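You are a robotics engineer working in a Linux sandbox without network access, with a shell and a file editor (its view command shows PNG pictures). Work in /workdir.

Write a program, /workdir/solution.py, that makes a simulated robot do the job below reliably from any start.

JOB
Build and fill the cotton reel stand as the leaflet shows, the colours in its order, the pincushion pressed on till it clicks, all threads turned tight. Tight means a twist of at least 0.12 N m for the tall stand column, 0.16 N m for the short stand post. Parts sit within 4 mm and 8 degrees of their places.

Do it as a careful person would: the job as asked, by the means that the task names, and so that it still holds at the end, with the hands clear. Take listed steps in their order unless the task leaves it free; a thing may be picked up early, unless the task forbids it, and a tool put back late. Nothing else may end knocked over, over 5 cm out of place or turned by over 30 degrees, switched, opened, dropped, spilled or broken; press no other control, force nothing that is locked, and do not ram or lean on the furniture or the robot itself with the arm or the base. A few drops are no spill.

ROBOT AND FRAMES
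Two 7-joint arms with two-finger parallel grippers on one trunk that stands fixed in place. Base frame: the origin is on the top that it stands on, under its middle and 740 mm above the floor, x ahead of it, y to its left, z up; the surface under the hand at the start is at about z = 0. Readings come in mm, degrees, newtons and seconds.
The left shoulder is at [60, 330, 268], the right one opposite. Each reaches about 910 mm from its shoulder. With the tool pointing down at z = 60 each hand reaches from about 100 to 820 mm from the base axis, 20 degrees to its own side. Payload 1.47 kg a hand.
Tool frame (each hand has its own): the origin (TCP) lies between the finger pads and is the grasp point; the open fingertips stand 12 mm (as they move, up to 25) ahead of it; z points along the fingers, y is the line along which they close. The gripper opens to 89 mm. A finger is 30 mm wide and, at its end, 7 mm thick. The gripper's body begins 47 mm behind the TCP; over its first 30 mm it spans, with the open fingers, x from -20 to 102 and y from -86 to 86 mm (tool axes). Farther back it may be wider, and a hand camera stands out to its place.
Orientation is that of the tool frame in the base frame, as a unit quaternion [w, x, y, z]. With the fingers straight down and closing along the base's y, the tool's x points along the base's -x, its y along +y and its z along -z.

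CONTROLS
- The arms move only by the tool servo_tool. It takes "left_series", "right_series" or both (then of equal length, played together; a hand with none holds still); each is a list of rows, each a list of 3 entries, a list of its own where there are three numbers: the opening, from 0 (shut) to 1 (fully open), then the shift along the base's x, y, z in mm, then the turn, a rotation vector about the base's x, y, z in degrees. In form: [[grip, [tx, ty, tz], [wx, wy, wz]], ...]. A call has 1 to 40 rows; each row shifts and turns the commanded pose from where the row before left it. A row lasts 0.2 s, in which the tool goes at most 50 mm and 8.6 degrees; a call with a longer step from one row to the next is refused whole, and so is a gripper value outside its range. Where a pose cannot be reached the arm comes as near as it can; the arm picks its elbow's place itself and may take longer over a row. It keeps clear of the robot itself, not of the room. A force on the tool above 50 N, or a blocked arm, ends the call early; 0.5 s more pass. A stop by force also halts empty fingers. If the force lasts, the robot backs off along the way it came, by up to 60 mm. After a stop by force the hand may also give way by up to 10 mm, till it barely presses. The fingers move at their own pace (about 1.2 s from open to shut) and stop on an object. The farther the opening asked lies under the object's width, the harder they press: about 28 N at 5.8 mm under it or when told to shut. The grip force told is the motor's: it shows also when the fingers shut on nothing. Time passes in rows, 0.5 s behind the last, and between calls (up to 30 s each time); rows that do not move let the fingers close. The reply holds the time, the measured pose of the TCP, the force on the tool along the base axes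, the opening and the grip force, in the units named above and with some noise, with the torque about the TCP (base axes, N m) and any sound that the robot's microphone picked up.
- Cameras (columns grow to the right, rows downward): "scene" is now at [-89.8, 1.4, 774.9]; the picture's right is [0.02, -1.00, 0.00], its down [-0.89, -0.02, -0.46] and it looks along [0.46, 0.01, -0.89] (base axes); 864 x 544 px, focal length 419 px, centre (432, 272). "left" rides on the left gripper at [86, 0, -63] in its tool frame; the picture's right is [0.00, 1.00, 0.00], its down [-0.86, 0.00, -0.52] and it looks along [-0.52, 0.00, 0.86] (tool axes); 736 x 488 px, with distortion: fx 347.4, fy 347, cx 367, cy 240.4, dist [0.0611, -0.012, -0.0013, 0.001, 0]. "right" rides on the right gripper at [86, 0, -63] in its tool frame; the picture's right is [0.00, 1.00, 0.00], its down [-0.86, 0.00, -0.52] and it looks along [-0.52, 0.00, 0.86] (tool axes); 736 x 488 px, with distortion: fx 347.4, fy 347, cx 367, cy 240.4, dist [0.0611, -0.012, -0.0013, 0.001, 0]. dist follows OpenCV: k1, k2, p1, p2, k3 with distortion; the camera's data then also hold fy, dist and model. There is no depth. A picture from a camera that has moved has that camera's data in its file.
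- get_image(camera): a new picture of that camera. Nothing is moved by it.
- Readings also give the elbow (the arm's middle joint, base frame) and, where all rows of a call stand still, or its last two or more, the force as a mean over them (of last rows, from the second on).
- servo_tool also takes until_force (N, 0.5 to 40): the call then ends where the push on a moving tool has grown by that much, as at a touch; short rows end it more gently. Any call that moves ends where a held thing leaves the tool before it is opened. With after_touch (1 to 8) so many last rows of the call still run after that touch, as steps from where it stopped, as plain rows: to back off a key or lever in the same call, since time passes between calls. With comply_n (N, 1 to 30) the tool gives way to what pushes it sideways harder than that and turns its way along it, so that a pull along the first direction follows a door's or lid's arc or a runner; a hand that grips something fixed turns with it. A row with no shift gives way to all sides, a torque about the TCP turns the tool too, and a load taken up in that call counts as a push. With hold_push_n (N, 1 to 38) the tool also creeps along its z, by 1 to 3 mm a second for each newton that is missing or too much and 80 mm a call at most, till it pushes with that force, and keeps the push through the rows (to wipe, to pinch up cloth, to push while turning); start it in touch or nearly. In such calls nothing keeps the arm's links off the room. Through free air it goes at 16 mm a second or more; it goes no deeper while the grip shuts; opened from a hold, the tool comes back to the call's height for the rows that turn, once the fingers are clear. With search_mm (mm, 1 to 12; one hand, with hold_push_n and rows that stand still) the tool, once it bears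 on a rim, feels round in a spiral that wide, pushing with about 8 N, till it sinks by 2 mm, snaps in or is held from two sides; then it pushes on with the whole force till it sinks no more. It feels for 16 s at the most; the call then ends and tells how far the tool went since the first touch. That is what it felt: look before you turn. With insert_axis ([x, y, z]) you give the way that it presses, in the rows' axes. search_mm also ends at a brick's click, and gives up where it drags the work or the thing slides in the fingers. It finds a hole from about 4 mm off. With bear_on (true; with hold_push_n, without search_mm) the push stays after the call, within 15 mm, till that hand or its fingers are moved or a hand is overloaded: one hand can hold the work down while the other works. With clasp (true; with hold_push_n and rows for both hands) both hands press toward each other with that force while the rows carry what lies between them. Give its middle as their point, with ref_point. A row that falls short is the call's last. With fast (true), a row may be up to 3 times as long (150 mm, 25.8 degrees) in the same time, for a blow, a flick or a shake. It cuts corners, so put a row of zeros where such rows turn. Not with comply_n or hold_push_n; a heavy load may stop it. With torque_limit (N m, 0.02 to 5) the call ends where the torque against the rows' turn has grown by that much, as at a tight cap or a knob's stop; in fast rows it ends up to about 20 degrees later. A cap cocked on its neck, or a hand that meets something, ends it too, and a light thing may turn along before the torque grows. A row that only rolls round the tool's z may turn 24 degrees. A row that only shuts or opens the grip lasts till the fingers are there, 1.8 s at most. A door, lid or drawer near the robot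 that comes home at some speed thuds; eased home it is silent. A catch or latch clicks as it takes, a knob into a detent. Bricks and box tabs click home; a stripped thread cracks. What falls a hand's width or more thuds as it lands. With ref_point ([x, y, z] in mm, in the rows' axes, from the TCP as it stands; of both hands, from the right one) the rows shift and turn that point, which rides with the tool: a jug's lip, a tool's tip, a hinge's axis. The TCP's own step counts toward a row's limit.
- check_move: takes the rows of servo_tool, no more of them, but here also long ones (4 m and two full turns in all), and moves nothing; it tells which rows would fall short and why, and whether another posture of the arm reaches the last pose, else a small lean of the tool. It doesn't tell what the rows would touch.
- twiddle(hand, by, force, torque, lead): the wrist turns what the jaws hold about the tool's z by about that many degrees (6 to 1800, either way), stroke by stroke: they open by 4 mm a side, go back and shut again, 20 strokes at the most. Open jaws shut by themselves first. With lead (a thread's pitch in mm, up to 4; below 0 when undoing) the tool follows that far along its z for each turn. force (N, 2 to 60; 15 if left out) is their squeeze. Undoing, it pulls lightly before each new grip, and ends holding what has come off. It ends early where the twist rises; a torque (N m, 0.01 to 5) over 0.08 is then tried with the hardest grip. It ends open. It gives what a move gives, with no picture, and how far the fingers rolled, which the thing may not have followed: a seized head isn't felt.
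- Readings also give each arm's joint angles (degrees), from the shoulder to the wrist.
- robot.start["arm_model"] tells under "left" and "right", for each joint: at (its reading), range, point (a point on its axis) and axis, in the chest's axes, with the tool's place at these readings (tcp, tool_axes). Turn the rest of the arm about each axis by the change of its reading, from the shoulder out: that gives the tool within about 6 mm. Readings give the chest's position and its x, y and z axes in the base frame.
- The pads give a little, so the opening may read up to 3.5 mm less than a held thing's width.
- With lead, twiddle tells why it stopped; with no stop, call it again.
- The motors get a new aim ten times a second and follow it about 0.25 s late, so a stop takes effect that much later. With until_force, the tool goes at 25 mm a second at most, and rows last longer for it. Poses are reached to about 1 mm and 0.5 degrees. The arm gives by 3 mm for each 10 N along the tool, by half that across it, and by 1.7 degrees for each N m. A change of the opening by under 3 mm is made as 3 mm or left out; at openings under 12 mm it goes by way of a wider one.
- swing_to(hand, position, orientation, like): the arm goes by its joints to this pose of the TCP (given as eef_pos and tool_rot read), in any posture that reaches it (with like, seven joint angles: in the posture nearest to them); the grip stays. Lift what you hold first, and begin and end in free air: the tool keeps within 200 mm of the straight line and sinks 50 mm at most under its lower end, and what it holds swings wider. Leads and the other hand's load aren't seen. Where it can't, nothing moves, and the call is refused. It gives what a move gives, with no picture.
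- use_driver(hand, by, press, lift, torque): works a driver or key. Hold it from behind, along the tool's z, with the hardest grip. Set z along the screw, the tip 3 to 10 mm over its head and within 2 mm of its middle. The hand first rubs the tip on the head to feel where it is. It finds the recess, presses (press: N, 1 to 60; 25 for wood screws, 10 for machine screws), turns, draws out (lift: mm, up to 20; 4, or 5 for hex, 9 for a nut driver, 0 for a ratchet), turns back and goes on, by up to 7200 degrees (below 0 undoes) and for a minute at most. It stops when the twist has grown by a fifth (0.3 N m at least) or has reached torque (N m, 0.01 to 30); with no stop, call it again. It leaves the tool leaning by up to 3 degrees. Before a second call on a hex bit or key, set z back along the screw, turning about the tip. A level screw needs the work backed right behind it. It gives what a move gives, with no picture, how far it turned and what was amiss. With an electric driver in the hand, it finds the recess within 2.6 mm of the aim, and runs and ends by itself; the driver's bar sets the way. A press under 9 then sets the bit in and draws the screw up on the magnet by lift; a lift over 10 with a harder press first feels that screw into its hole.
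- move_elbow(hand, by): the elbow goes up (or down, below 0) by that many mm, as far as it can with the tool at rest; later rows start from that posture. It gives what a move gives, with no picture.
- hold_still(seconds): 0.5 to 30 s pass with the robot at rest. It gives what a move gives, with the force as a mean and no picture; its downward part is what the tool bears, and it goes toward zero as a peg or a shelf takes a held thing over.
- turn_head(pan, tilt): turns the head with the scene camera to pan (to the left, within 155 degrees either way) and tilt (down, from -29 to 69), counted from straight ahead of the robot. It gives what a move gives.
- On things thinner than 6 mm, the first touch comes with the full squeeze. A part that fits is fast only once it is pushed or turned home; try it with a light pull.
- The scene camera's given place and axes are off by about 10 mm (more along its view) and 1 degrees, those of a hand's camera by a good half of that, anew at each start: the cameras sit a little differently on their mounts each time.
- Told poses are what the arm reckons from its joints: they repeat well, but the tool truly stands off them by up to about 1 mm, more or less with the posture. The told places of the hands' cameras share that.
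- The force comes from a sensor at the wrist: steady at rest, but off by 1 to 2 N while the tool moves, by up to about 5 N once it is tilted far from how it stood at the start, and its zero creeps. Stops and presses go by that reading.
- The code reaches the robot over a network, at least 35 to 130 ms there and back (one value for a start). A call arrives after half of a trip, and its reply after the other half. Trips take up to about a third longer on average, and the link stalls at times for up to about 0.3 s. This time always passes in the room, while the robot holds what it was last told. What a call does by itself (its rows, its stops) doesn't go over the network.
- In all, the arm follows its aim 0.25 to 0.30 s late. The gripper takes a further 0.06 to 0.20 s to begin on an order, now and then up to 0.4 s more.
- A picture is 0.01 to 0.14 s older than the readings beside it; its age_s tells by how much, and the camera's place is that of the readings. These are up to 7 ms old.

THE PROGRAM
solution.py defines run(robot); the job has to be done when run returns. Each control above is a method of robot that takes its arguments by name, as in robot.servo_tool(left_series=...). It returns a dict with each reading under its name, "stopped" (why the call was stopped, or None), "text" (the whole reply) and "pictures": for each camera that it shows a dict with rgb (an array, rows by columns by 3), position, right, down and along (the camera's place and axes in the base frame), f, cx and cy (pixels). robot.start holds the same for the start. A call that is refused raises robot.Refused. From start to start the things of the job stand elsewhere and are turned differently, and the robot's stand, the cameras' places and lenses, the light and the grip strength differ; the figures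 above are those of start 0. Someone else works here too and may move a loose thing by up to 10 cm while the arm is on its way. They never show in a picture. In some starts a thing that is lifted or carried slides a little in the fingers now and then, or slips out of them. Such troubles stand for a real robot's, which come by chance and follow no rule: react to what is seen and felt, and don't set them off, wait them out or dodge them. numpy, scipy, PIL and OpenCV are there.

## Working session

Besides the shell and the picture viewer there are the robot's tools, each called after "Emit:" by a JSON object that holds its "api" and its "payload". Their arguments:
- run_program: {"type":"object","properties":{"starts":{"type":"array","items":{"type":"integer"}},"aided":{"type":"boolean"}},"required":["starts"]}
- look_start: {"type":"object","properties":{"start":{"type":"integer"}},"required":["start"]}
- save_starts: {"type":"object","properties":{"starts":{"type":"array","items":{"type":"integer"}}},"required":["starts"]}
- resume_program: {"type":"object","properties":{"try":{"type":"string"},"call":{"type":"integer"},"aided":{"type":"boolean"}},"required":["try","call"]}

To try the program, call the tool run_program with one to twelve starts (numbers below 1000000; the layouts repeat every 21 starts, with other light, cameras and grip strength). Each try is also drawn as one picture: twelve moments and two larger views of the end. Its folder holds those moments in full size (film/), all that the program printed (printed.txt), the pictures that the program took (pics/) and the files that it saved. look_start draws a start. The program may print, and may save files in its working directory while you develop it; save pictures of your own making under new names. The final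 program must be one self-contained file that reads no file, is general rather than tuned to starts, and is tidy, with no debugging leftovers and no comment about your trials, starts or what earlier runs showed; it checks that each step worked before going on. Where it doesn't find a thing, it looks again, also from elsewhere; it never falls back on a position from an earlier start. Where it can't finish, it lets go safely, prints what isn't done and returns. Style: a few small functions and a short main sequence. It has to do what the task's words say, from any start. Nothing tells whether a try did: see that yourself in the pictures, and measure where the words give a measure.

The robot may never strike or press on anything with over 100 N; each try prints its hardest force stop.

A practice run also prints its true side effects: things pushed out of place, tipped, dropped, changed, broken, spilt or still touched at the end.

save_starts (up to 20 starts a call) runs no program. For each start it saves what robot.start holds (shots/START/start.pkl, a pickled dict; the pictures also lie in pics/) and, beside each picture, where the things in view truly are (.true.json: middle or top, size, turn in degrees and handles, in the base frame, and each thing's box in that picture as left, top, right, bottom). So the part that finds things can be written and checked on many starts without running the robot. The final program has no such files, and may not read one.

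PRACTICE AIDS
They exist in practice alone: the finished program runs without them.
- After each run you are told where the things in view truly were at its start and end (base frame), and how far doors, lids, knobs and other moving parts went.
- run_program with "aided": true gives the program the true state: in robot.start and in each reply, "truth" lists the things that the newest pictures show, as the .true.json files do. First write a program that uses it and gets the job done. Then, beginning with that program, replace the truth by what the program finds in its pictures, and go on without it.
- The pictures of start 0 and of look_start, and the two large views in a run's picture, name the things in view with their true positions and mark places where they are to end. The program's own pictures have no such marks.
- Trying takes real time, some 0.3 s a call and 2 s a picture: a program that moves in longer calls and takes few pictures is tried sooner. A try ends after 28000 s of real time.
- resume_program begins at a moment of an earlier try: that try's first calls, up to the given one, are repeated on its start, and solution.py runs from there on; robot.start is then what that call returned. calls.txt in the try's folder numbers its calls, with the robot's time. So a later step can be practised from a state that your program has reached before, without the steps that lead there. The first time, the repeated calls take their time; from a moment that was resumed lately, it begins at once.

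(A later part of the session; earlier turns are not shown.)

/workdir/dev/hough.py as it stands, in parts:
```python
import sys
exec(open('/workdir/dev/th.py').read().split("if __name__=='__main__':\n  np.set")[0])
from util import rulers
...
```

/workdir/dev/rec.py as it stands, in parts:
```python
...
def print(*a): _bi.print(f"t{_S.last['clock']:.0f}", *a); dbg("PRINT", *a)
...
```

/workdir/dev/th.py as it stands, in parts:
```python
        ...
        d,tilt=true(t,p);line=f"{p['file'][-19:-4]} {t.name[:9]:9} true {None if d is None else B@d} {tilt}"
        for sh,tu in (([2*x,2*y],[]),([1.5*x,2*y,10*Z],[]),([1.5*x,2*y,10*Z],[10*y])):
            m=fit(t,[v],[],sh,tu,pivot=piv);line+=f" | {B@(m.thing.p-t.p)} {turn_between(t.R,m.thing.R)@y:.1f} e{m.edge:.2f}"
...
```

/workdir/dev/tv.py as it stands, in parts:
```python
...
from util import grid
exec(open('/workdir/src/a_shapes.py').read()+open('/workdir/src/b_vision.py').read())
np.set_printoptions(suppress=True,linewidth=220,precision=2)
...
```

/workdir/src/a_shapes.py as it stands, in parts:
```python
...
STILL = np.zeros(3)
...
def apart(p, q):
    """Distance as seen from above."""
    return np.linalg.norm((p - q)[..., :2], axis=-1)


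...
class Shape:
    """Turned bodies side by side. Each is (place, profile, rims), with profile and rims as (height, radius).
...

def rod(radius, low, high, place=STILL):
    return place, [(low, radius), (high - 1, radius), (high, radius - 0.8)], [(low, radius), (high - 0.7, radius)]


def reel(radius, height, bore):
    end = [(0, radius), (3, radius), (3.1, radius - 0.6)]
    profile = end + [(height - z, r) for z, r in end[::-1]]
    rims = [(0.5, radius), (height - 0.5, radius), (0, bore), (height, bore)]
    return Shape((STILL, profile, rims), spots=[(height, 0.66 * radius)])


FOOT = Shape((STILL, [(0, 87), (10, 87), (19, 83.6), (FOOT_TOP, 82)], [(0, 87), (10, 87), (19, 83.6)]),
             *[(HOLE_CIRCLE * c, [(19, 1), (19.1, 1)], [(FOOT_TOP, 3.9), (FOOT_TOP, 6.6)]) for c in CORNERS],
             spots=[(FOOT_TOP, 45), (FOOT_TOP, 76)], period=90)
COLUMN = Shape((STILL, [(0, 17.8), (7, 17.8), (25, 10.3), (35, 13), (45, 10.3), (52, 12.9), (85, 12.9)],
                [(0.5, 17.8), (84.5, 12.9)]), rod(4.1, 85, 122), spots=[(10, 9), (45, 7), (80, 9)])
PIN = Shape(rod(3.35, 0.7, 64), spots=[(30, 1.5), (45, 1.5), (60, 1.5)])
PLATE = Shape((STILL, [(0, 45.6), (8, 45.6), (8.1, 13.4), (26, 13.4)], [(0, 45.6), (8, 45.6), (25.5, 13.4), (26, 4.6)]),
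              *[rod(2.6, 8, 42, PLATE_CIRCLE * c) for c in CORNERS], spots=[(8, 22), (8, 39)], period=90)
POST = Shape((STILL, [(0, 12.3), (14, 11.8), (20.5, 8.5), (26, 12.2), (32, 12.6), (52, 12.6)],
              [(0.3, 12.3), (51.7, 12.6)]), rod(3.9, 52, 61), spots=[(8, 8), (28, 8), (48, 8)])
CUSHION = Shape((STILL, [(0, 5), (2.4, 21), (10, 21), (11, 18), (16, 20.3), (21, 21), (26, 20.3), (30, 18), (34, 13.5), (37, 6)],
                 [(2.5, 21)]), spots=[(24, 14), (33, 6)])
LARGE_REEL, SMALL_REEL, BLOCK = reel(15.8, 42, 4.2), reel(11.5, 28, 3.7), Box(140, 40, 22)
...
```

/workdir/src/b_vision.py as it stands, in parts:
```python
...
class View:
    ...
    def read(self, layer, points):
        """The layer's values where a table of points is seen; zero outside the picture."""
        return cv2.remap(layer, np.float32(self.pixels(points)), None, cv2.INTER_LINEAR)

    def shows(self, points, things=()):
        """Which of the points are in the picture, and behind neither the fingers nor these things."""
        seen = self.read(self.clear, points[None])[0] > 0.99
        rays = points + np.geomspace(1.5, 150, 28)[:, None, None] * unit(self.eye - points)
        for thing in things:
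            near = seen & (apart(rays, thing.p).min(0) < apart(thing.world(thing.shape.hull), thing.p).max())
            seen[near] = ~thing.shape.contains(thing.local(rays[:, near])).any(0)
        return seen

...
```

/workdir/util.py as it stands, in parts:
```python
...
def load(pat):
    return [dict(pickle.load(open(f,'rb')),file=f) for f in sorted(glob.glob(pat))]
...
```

View /workdir/tmp/a.png

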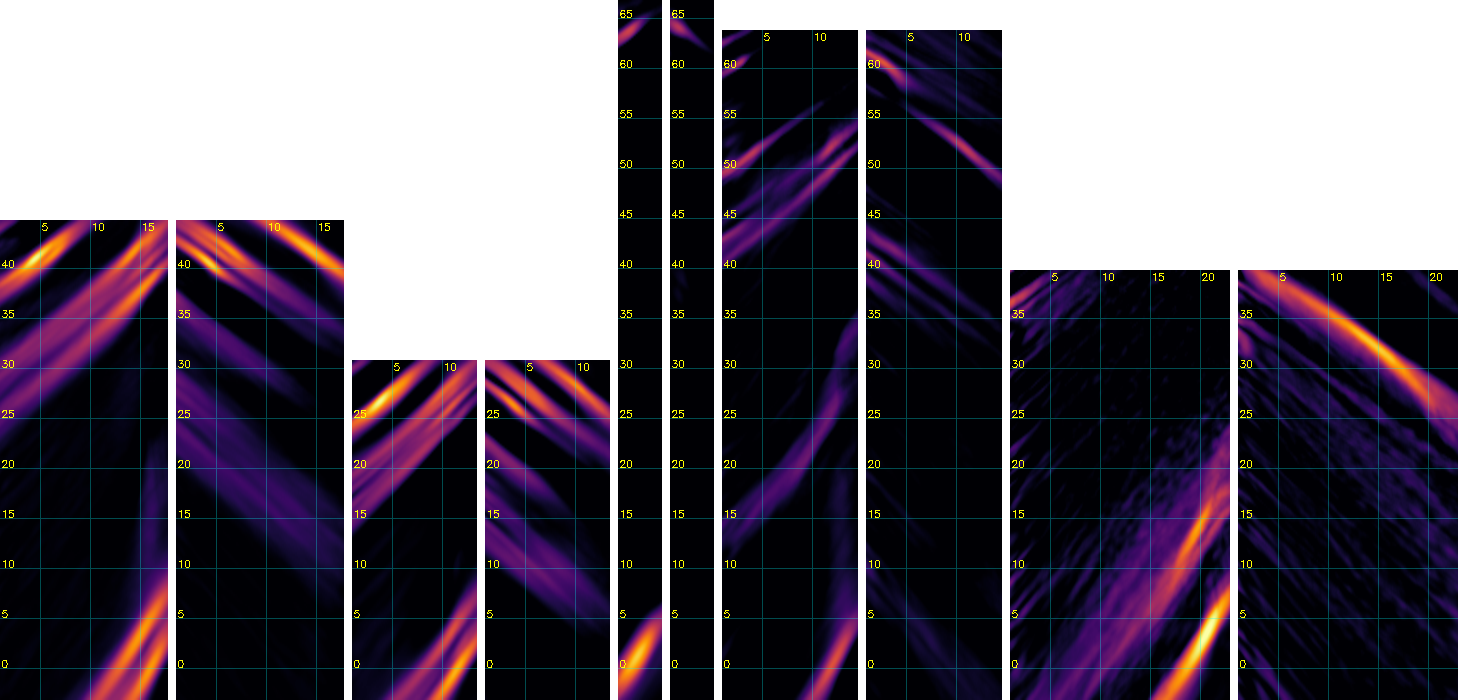

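```bash
cd /workdir && cp -r src tmp/src_019 && python3 - <<'E'
s=open('src/a_shapes.py').read()
a=s.index("def rod(");b=s.index("FOOT = Shape")
s=s[:a]+'''def rod(radius, low, high, place=STILL):
    """A round bar with a bevelled tip."""
    return place, [(low, radius), (high - 1.5, radius), (high, radius - 1.2)], [(low, radius), (high, radius - 1.2)]


def reel(radius, height, bore):
    def both_ends(end):
        return end + [(height - z, r) for z, r in end[::-1]]

    profile = both_ends([(0, radius), (3.5, radius), (3.6, radius - 0.7)])
    rims = both_ends([(1.2, bore), (0, bore + 2.2), (0, radius - 1.3), (0.7, radius), (3.8, radius - 0.7)])
    return Shape((STILL, profile, rims), spots=[(height, 0.66 * radius)])


'''+s[b:]
s=s.replace("[(0.5, 17.8), (84.5, 12.9)]), rod(4.1, 85, 122)","[(0.5, 17.8), (83.7, 12.9), (85, 11.7)]), rod(4.1, 85, 122)")
s=s.replace("PIN = Shape(rod(3.35, 0.7, 64)","PIN = Shape(rod(3.3, 1.7, 64)")
s=s.replace("[(0.3, 12.3), (51.7, 12.6)]), rod(3.9, 52, 61)","[(0.9, 12.3), (50.6, 12.6), (52, 11.4)]), rod(3.9, 52, 61)")
s=s.replace("(0, 12.3), (14, 11.8), (20.5, 8.5), (26, 12.2), (32, 12.6), (52, 12.6)]","(0, 12.3), (14, 11.8), (20.5, 8.5), (26, 12.2), (32, 12.6), (51, 12.6), (52, 11.4)]")
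s=s.replace("[(2.5, 21)])","[(3.5, 20.8), (14.4, 19.9)])")
open('src/a_shapes.py','w').write(s)
s=open('src/b_vision.py').read()
s=s.replace('''        seen = self.read(self.clear, points[None])[0] > 0.99
        rays = points + np.geomspace(1.5, 150, 28)''','''        _, across, ahead = ((points - self.p) @ self.R).T
        between = (np.abs(across) < self.width / 2 - 1) & (np.abs(ahead) < 25) & (apart(points, self.p) < 50)
        seen = between | (self.read(self.clear, points[None])[0] > 0.99)
        rays = points + np.geomspace(2.2, 150, 28)''')
open('src/b_vision.py','w').write(s)
s=open('dev/th.py').read()
s=s.replace("(([2*x,2*y],[]),([1.5*x,2*y,10*Z],[]),([1.5*x,2*y,10*Z],[10*y]))","(([2*x,2*y],[]),([3*x,1.5*y,10*Z],[10*y]))")
open('dev/th.py','w').write(s)
E
python3 dev/th.py 019 | sort -k2,3 -s
```

```text
start42/v0127_l brass pin true [ 0.1  0.1 -0. ] 0 | [ 0.3 -0.6 -0. ] 0.0 e0.69 | [-0.4 -0.6 -0.3] -0.3 e0.70
start42/v0156_l brass pin true [ 0.2 -0.1  0.6] 0 | [-0.6 -0.6 -0. ] 0.0 e0.68 | [-0.5 -0.6  0.3] -0.4 e0.68
start42/v0185_l brass pin true [-0.7 -0.7  0.5] 0 | [-1.1 -0.6 -0. ] 0.0 e0.70 | [-1.1 -0.6  0.4] -0.7 e0.71
start42/v0214_l brass pin true [-0.9 -0.3  0.5] 0 | [-0.8 -0.8 -0. ] 0.0 e0.77 | [-0.5 -0.8  0.9] -1.3 e0.78
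start43/v0128_l brass pin true [-0.6 -0.2  0.1] 0 | [ 0.1 -0.4 -0. ] 0.0 e0.71 | [-0.5 -0.4 -0.3] -0.2 e0.72
start43/v0157_l brass pin true [-0.9 -0.6 -0.4] 0 | [ 0.  -0.3  0. ] 0.0 e0.76 | [-0.7 -0.2  0.1] -0.9 e0.80
start43/v0191_r brass pin true [-1.4 -0.3 -0.3] 0 | [-0.9 -0.3 -0. ] 0.0 e0.56 | [ 1.1 -0.2  3.3] 1.2 e0.52
start43/v0221_l brass pin true [-1.6 -0.3 -0.5] 0 | [-0.5 -0.2 -0. ] 0.0 e0.79 | [-0.5 -0.2  0.6] -0.9 e0.80
start45/v0124_r brass pin true [0.8 0.9 0.5] 0 | [-0.7 -0.2 -0. ] 0.0 e0.58 | [-0.9 -0.2 -0.8] 0.9 e0.59
start45/v0150_r brass pin true [0.  0.9 0.6] 0 | [-0.7  0.1 -0. ] 0.0 e0.66 | [-0.7  0.2  0.1] -0.2 e0.66
start45/v0183_l brass pin true [-1.1 -0.  -0.2] 0 | [-0.5  0.2  0. ] 0.0 e0.79 | [-0.6  0.2  0.5] -0.7 e0.80
start45/v0209_l brass pin true [-0.4 -0.4  0.3] 0 | [-0.2  0.3  0. ] 0.0 e0.84 | [-0.   0.2  0.7] -0.9 e0.85
start42/v0271_r large blu true [-1.5 -0.2 -0.3] 0 | [-0.4 -0.  -0. ] 0.0 e0.58 | [-1.5  0.  -1.2] 0.5 e0.60
start43/v0278_r large blu true [-1.1 -0.4 -0.3] 0 | [-0.4 -0.1 -0. ] 0.0 e0.54 | [-0.5 -0.1 -0.8] 1.5 e0.56
start45/v0265_r large blu true [-0.2  0.5  1. ] 0 | [-0.4 -0.   0. ] 0.0 e0.63 | [ 0.  -0.   0.2] 0.3 e0.64
start42/v0240_l large gre true [ 0.4 -0.2  0.4] 0 | [ 0.2 -0.4  0. ] 0.0 e0.60 | [ 0.2 -0.4 -0. ] -0.0 e0.60
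start43/v0247_l large gre true [-1.2  0.   0.1] 0 | [-0.2 -0.3 -0. ] 0.0 e0.66 | [-0.3 -0.3 -0.1] 0.1 e0.66
start45/v0239_r large gre true [1.3 0.1 0.4] 0 | [-0.3  0.3  0. ] 0.0 e0.57 | [0.8 0.2 1. ] 0.1 e0.60
start42/v0332_r large red true [-1.4 -0.2 -0.3] 0 | [-0.5 -0.  -0. ] 0.0 e0.59 | [-0.1 -0.  -0.1] 0.8 e0.60
start43/v0335_l large red true [ 0.2 -0.3 -0.1] 0 | [ 0.7 -0.3 -0. ] 0.0 e0.66 | [ 0.5 -0.3 -0.3] 0.3 e0.66
start45/v0320_l large red true [-0.7 -0.1  0.9] 0 | [-0.3  0.5 -0. ] 0.0 e0.66 | [-0.2  0.5 -0.2] 0.4 e0.66
start42/v0301_l large yel true [ 0.3 -0.4  0.1] 0 | [-0.4 -0.7 -0. ] 0.0 e0.51 | [ 0.3 -0.7  0.6] 0.1 e0.52
start43/v0304_r large yel true [-1.1 -0.4 -0.6] 0 | [ 0.2 -0.4 -0. ] 0.0 e0.49 | [ 0.4 -0.4 -0.5] 1.8 e0.50
start45/v0294_l large yel true [ 0.5 -0.1  0.1] 0 | [-0.1  0.4  0. ] 0.0 e0.54 | [0.5 0.3 0.3] 0.3 e0.55
start42/v0545_r pincushio true None None | [0.1 0.  0. ] 0.0 e0.62 | [-1.5  0.1 -1.3] -1.7 e0.67
start42/v0405_l short sta true [ 0.6 -0.2 -0.2] 0 | [ 0.3 -0.3  0. ] 0.0 e0.48 | [-0.6 -0.2 -0.9] 0.4 e0.50
start43/v0391_r short sta true [-0.8  0.4 -0.5] 0 | [-0.2  0.  -0. ] 0.0 e0.43 | [-0.9 -0.1 -0.9] 0.5 e0.45
start45/v0380_l short sta true [-0.3  0.2  0.5] 0 | [-0.   0.4 -0. ] 0.0 e0.51 | [-0.   0.4 -0.1] 0.2 e0.51
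start42/v0467_r small pin true [-0.3 -0.4  0.3] 0 | [-1.3 -0.  -0. ] 0.0 e0.48 | [-0.5 -0.2  0.8] 0.4 e0.49
start42/v0519_r small pin true [-0.8 -0.2 -0.2] 0 | [-0.8 -0.1  0. ] 0.0 e0.48 | [-0.6 -0.1  0.2] 0.2 e0.47
start43/v0454_l small pin true [-1.4 -0.3 -0.7] 0 | [-0.4 -0.2  0. ] 0.0 e0.49 | [ 0.1 -0.3  0.3] 0.4 e0.49
start45/v0442_r small pin true [ 1.3 -0.7  0.2] 0 | [0.2 0.5 0. ] 0.0 e0.45 | [1.2 0.5 0.9] 0.2 e0.46
start45/v0498_l small pin true [-0.4  0.4  0.1] 0 | [-0.5  0.3  0. ] 0.0 e0.50 | [0.  0.2 0.3] 0.4 e0.51
start42/v0437_l small whi true [-1.6 -0.1  0.3] 1 | [-1.9 -0.3  0. ] 0.0 e0.53 | [-1.7 -0.4  0.5] -0.5 e0.53
start42/v0493_r small whi true [-1.9  0.4 -0. ] 0 | [-1. -0. -0.] 0.0 e0.51 | [-1.  -0.  -0.2] 0.4 e0.52
start43/v0428_l small whi true [-1.3 -0.  -0. ] 0 | [-1.1 -0.2 -0. ] 0.0 e0.57 | [-1.4 -0.2 -0.6] 0.5 e0.57
start45/v0416_r small whi true [-0.   0.9  0.1] 0 | [-1.  -0.1  0. ] 0.0 e0.57 | [-0.2 -0.1  0.3] 1.0 e0.58
start45/v0468_r small whi true [ 0.1 -0.3  0.8] 0 | [-0.9  0.3  0. ] 0.0 e0.59 | [-0.6  0.3  0.2] 0.4 e0.59
start42/v0091_r tall stan true [-1.6  0.1 -0. ] 0 | [-0.3  0.   0. ] 0.0 e0.48 | [-0.8  0.  -0.2] -0.2 e0.49
start43/v0092_r tall stan true [ 0.9 -0.4 -0.1] 0 | [ 1.9 -0.3 -0. ] 0.0 e0.45 | [ 0.8 -0.3 -0.6] -0.3 e0.46
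start44/v0088_l tall stan true [ 0.7  0.3 -5.6] 1 | [ 1.7 -0.2  0. ] 0.0 e0.31 | [ 0.8 -0.2 -4.7] -0.2 e0.50
start44/v0152_l tall stan true [-1.9  0.2 -5. ] 8 | [-0.7  0.3  0. ] 0.0 e0.20 | [-11.1   0.2  -3.5] -8.6 e0.50
start44/v0216_l tall stan true [-0.5  0.3 -4.5] 10 | [ 0.8 -0.1  0. ] 0.0 e0.18 | [-11.1   0.4  -3.9] -10.0 e0.51
start45/v0092_r tall stan true [-0.2  0.6  0.1] 0 | [-0.8 -0.1 -0. ] 0.0 e0.52 | [-0.5 -0.   0.7] -0.4 e0.53
start42/v0379_l upper tie true [ 0.2 -0.6 -0.1] 0 | [ 0.2 -0.4 -0. ] 0.0 e0.48 | [ 0.4 -0.5  0.1] 0.3 e0.49
start43/v0365_r upper tie true [-0.8 -0.2 -0.2] 0 | [ 0.2  0.  -0. ] 0.0 e0.49 | [ 0.1  0.  -0.5] 0.3 e0.51
start45/v0350_r upper tie true [ 1.4 -0.3  0.7] 0 | [ 1.1  0.4 -0. ] 0.0 e0.49 | [1.7 0.3 0.6] 0.5 e0.51
```

```bash
cd /workdir && grep -h -B1 -E "REFUSED| check " runs/019_start4[2-5]/log.txt | cut -c1-330 | awk '!s[substr($0,1,60)]++' | head -50; tail -22 runs/019_start45/log.txt | cut -c1-170 | head -5; grep -n -A14 "CONFIRM.*small pink" runs/019_start45/log.txt | tail -16 | cut -c1-170
```

```text
   #255 t460 swing r [ 444.4 -221.5  299.7] f [ 0.1 -0.2  0.2] tz 0.01 w 34.8    [ 15 -16   0 121   0  74   6]
   REFUSED swing_to [145.3 211.3 300. ] it found no way there; nothing moved
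--
   #464 t843 servo l [294.1 -26.3 299.2] f [ 0.6  0.  -0.3] tz 0.00 w 31.6    
   REFUSED swing_to [ 214.  -302.9  300. ] it found no way there; nothing moved
   REFUSED swing_to [ 214.9 -302.8  300. ] it found no way there; nothing moved
   REFUSED swing_to [ 213.3 -303.2  300. ] it found no way there; nothing moved
   REFUSED swing_to [ 215.7 -302.9  300. ] it found no way there; nothing moved
   REFUSED swing_to [ 212.7 -303.7  300. ] it found no way there; nothing moved
   REFUSED swing_to [ 216.4 -303.2  300. ] it found no way there; nothing moved
   #465 t846 swing l [ 216.4 -303.2  299.7] f [ 1.2 -0.2 -0.1] tz -0.02 w 31.6    [ 70  28   4  72  10  71 131]
   #466 check left hand would fall short: row 1, 2, 3, 4, 5, 6, 7, 8 (row 1: the arm would meet the other arm; short by 27.0 mm and 0.0 degrees; another posture of the arm reaches the last pose)
   #467 t847 swing l [ 217.  -304.1  299.8] f [ 1.2 -0.2  0. ] tz -0.02 w 31.6    [ 67  32   7  65  10  77 116]
   #468 check left hand would fall short: row 1, 2, 3, 4, 5, 6, 7, 8 (row 1: the arm would meet the other arm; short by 31.0 mm and 0.0 degrees; another posture of the arm reaches the last pose)
   REFUSED swing_to [ 217.  -303.7  300. ] it found no way there; nothing moved
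   #469 t848 swing l [ 217.3 -304.4  300.1] f [ 1.  -0.2 -0.1] tz -0.01 w 31.6    [ 66  37   9  56   9  84 102]
   #470 check left hand would fall short: row 1, 2, 3, 4, 5, 6, 7, 8 (row 1: the arm would meet the other arm; short by 21.0 mm and 0.0 degrees; another posture of the arm reaches the last pose)
FETCH t848 small white reel small white reel
   #471 t851 swing l [ 216.8 -303.3  299.8] f [ 1.2 -0.2  0.2] tz -0.03 w 31.6    [ 68  28   7  71   8  71 131]
   #472 check left hand would fall short: row 1, 2, 3, 4, 5, 6, 7, 8 (row 1: the arm would meet the other arm; short by 27.0 mm and 0.0 degrees; another posture of the arm reaches the last pose)
   #473 t852 swing l [ 216.9 -303.4  299.6] f [ 0.8  0.3 -0.4] tz 0.01 w 31.6    [ 65  32  10  65   8  77 117]
   #474 check left hand would fall short: row 1, 2, 3, 4, 5, 6, 7, 8 (row 1: the arm would meet the other arm; short by 31.0 mm and 0.0 degrees; another posture of the arm reaches the last pose)
   #475 t853 swing l [ 217.4 -304.2  300.1] f [ 1.4  0.  -0.1] tz -0.02 w 31.6    [ 64  37  12  56   7  84 103]
   #476 check left hand would fall short: row 1, 2, 3, 4, 5, 6, 7, 8 (row 1: the arm would meet the other arm; short by 21.0 mm and 0.0 degrees; another posture of the arm reaches the last pose)
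FETCH t853 small white reel small white reel
   #477 t855 swing l [ 217.  -302.6  299.9] f [1.4 0.2 0.2] tz -0.04 w 31.6    [ 68  28   7  72   8  71 132]
   #478 check left hand would fall short: row 1, 2, 3, 4, 5, 6, 7, 8 (row 1: the arm would meet the other arm; short by 29.0 mm and 0.0 degrees; another posture of the arm reaches the last pose)
   #479 t856 swing l [ 216.7 -303.9  299.9] f [ 1.4 -0.2  0. ] tz -0.02 w 31.6    [ 65  32  10  65   8  76 117]
   #480 check left hand would fall short: row 1, 2, 3, 4, 5, 6, 7, 8 (row 1: the arm would meet the other arm; short by 31.0 mm and 0.0 degrees; another posture of the arm reaches the last pose)
   #481 t858 swing l [ 217.3 -304.9  299.9] f [ 1.  -0.2  0. ] tz -0.01 w 31.6    [ 64  37  12  56   7  84 103]
   #482 check left hand would fall short: row 1, 2, 3, 4, 5, 6, 7, 8 (row 1: the arm would meet the other arm; short by 19.0 mm and 0.0 degrees; another posture of the arm reaches the last pose)
   #364 t618 swing l [430.9 181.3 299.8] f [0.  0.1 0.5] tz 0.02 w 41.2    [ 21 -15   1 121   0  74   0]
   REFUSED swing_to [  58.3 -156.6  300. ] it found no way there; nothing moved
   #375 t634 servo l [  57.4 -156.2  299.2] f [-0.1 -0.4  0.1] tz 0.02 w 24.4    
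   REFUSED swing_to [ 278.6 -121.7  300. ] it found no way there; nothing moved
   #630 t1100 swing l [ 189.3 -153.1  330.1] f [-0.5 -0.8 -0.2] tz 0.07 w 31.9    [ 72  -8   3 113   0  60   0]
   #632 image left
   #633 t1103 swing l [505.7 104.8 330. ] f [-0.3 -0.1 -0.6] tz 0.08 w 31.9    [ 27  -8   0 113   0  60   0]
   #635 image left
   #636 t1106 swing l [529.2 502.3 330.1] f [ 0.  -0.3 -0.4] tz 0.07 w 31.9    [-18  -8  -2 113   0  60   0]
--
577:CONFIRM t905 left small pink reel
578-   #503 t906 servo l [254.9 -98.6 146.5] f [-0.3 -0.3  0.8] tz 0.04 w 31.9    
579-   #504 t908 servo l [254.6 -98.3 176.8] f [-0.1 -0.6  0.1] tz 0.03 w 31.9    
580-   #505 t908 servo l [254.9 -99.1 231.3] f [ 0.2 -0.2  0.1] tz 0.04 w 31.9    
581-   #507 image left
582-   fit foot 2+1 d [ 0.1 -0.1  0. ] [ 0.   0.  -0.2] e0.49 c0.49 true-est [-0.2  0.8  6. ] tilt 0 dyaw 0.4
583-   fit small pink reel 2+0 d [0. 0. 0.] [0. 0. 0.] e0.00 c0.00 true-est [-0.9  0.5  0. ] tilt 0
584-PRINT the small pink reel is not in its place
585-FETCH t910 small pink reel small pink reel
586-SEARCH t910 small pink reel
587-   #508 t911 servo l [254.4 -98.3 299.7] f [-0.1 -0.4  0.1] tz 0.04 w 31.9    
588-   #509 t913 swing l [264.9 -24.6 329.9] f [-0.5 -0.9  0.3] tz 0.08 w 31.9    [ 58 -26   1 129   1  61  -1]
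589-   #511 image left
590-   #512 t916 swing l [461.5 245.7 330.2] f [ 0.  -0.5  0.1] tz 0.05 w 31.9    [  0 -26  10 129   6  61  -5]
591-   #514 image left
```

```bash
cd /workdir && python3 - <<'E'
import pickle,numpy as np
s=pickle.load(open('shots/0/start.pkl','rb'))
print(s.keys())
for h in ('left','right'):
    m=s['arm_model'][h]
    for k,v in m.items(): print(h,k,np.round(v,2).tolist())
E
head -30 runs/019_start42/calls.txt | cut -c1-200; sed -n 1,5p runs/019_start42/printed.txt; ls runs/019_start42/pics | wc -l; du -sh runs; df -h . | tail -1
```

```text
dict_keys(['stopped', 'text', 'clock', 'left_eef_pos', 'left_tool_rot', 'left_ft_force', 'left_torque', 'left_grip_width', 'left_grip_force', 'left_joint angles', 'left_elbow', 'right_eef_pos', 'right_tool_rot', 'right_ft_force', 'right_torque', 'right_grip_width', 'right_grip_force', 'right_joint angles', 'right_elbow', 'chest position', 'chest axes', 'head pan, tilt', 'pictures', 'arm_model'])
left at [40.15, -10.43, -12.74, 119.58, -2.41, 70.62, -151.61]
left range [[-175.0, 175.0], [-116.0, 118.0], [-175.0, 175.0], [-3.0, 181.0], [-175.0, 175.0], [-95.0, 178.0], [-175.0, 175.0]]
left point [[60.0, 330.0, 0.0], [60.0, 330.0, 0.0], [19.5, 364.2, 288.2], [65.4, 340.6, 297.5], [373.7, 177.5, 256.8], [373.7, 177.5, 256.8], [440.6, 141.3, 159.8]]
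left axis [[0.0, 0.0, -1.0], [0.64, 0.76, 0.0], [0.14, -0.12, -0.98], [0.46, 0.89, -0.04], [-0.83, 0.45, 0.33], [0.48, 0.88, -0.0], [0.0, 0.0, 1.0]]
1 3.5 s swing_to
2 6.6 s swing_to
3 10.4 s swing_to
4 11.4 s hold_still
5 11.5 s get_image
6 13.5 s swing_to
7 14.6 s hold_still
8 14.6 s get_image
9 15.9 s swing_to
10 16.9 s hold_still
11 17.0 s get_image
12 19.0 s swing_to
13 21.4 s swing_to
14 23.6 s swing_to
15 24.7 s hold_still
16 24.7 s get_image
17 27.7 s swing_to
18 28.7 s hold_still
19 28.8 s get_image
20 30.2 s swing_to
21 31.2 s hold_still
22 31.3 s get_image
23 36.3 s swing_to
24 37.1 s servo_tool
25 38.1 s hold_still
26 38.2 s get_image
27 40.2 s servo_tool
28 41.3 s hold_still
29 41.3 s get_image
30 43.6 s servo_tool
t604 the fingers missed the upper tier plate
t974 the stand is built
146
1.1G	runs
/dev/vda        252G  2.5G   79G   4% /Traceback (most recent call last):
  File "<stdin>", line 6, in <module>
    return _wrapfunc(a, 'round', decimals=decimals, out=out)
    return _wrapit(obj, method, *args, **kwds)
    result = getattr(arr, method)(*args, **kwds)
numpy._core._exceptions._UFuncOutputCastingError: Cannot cast ufunc 'multiply' output from dtype('float64') to dtype('bool') with casting rule 'same_kind'
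```

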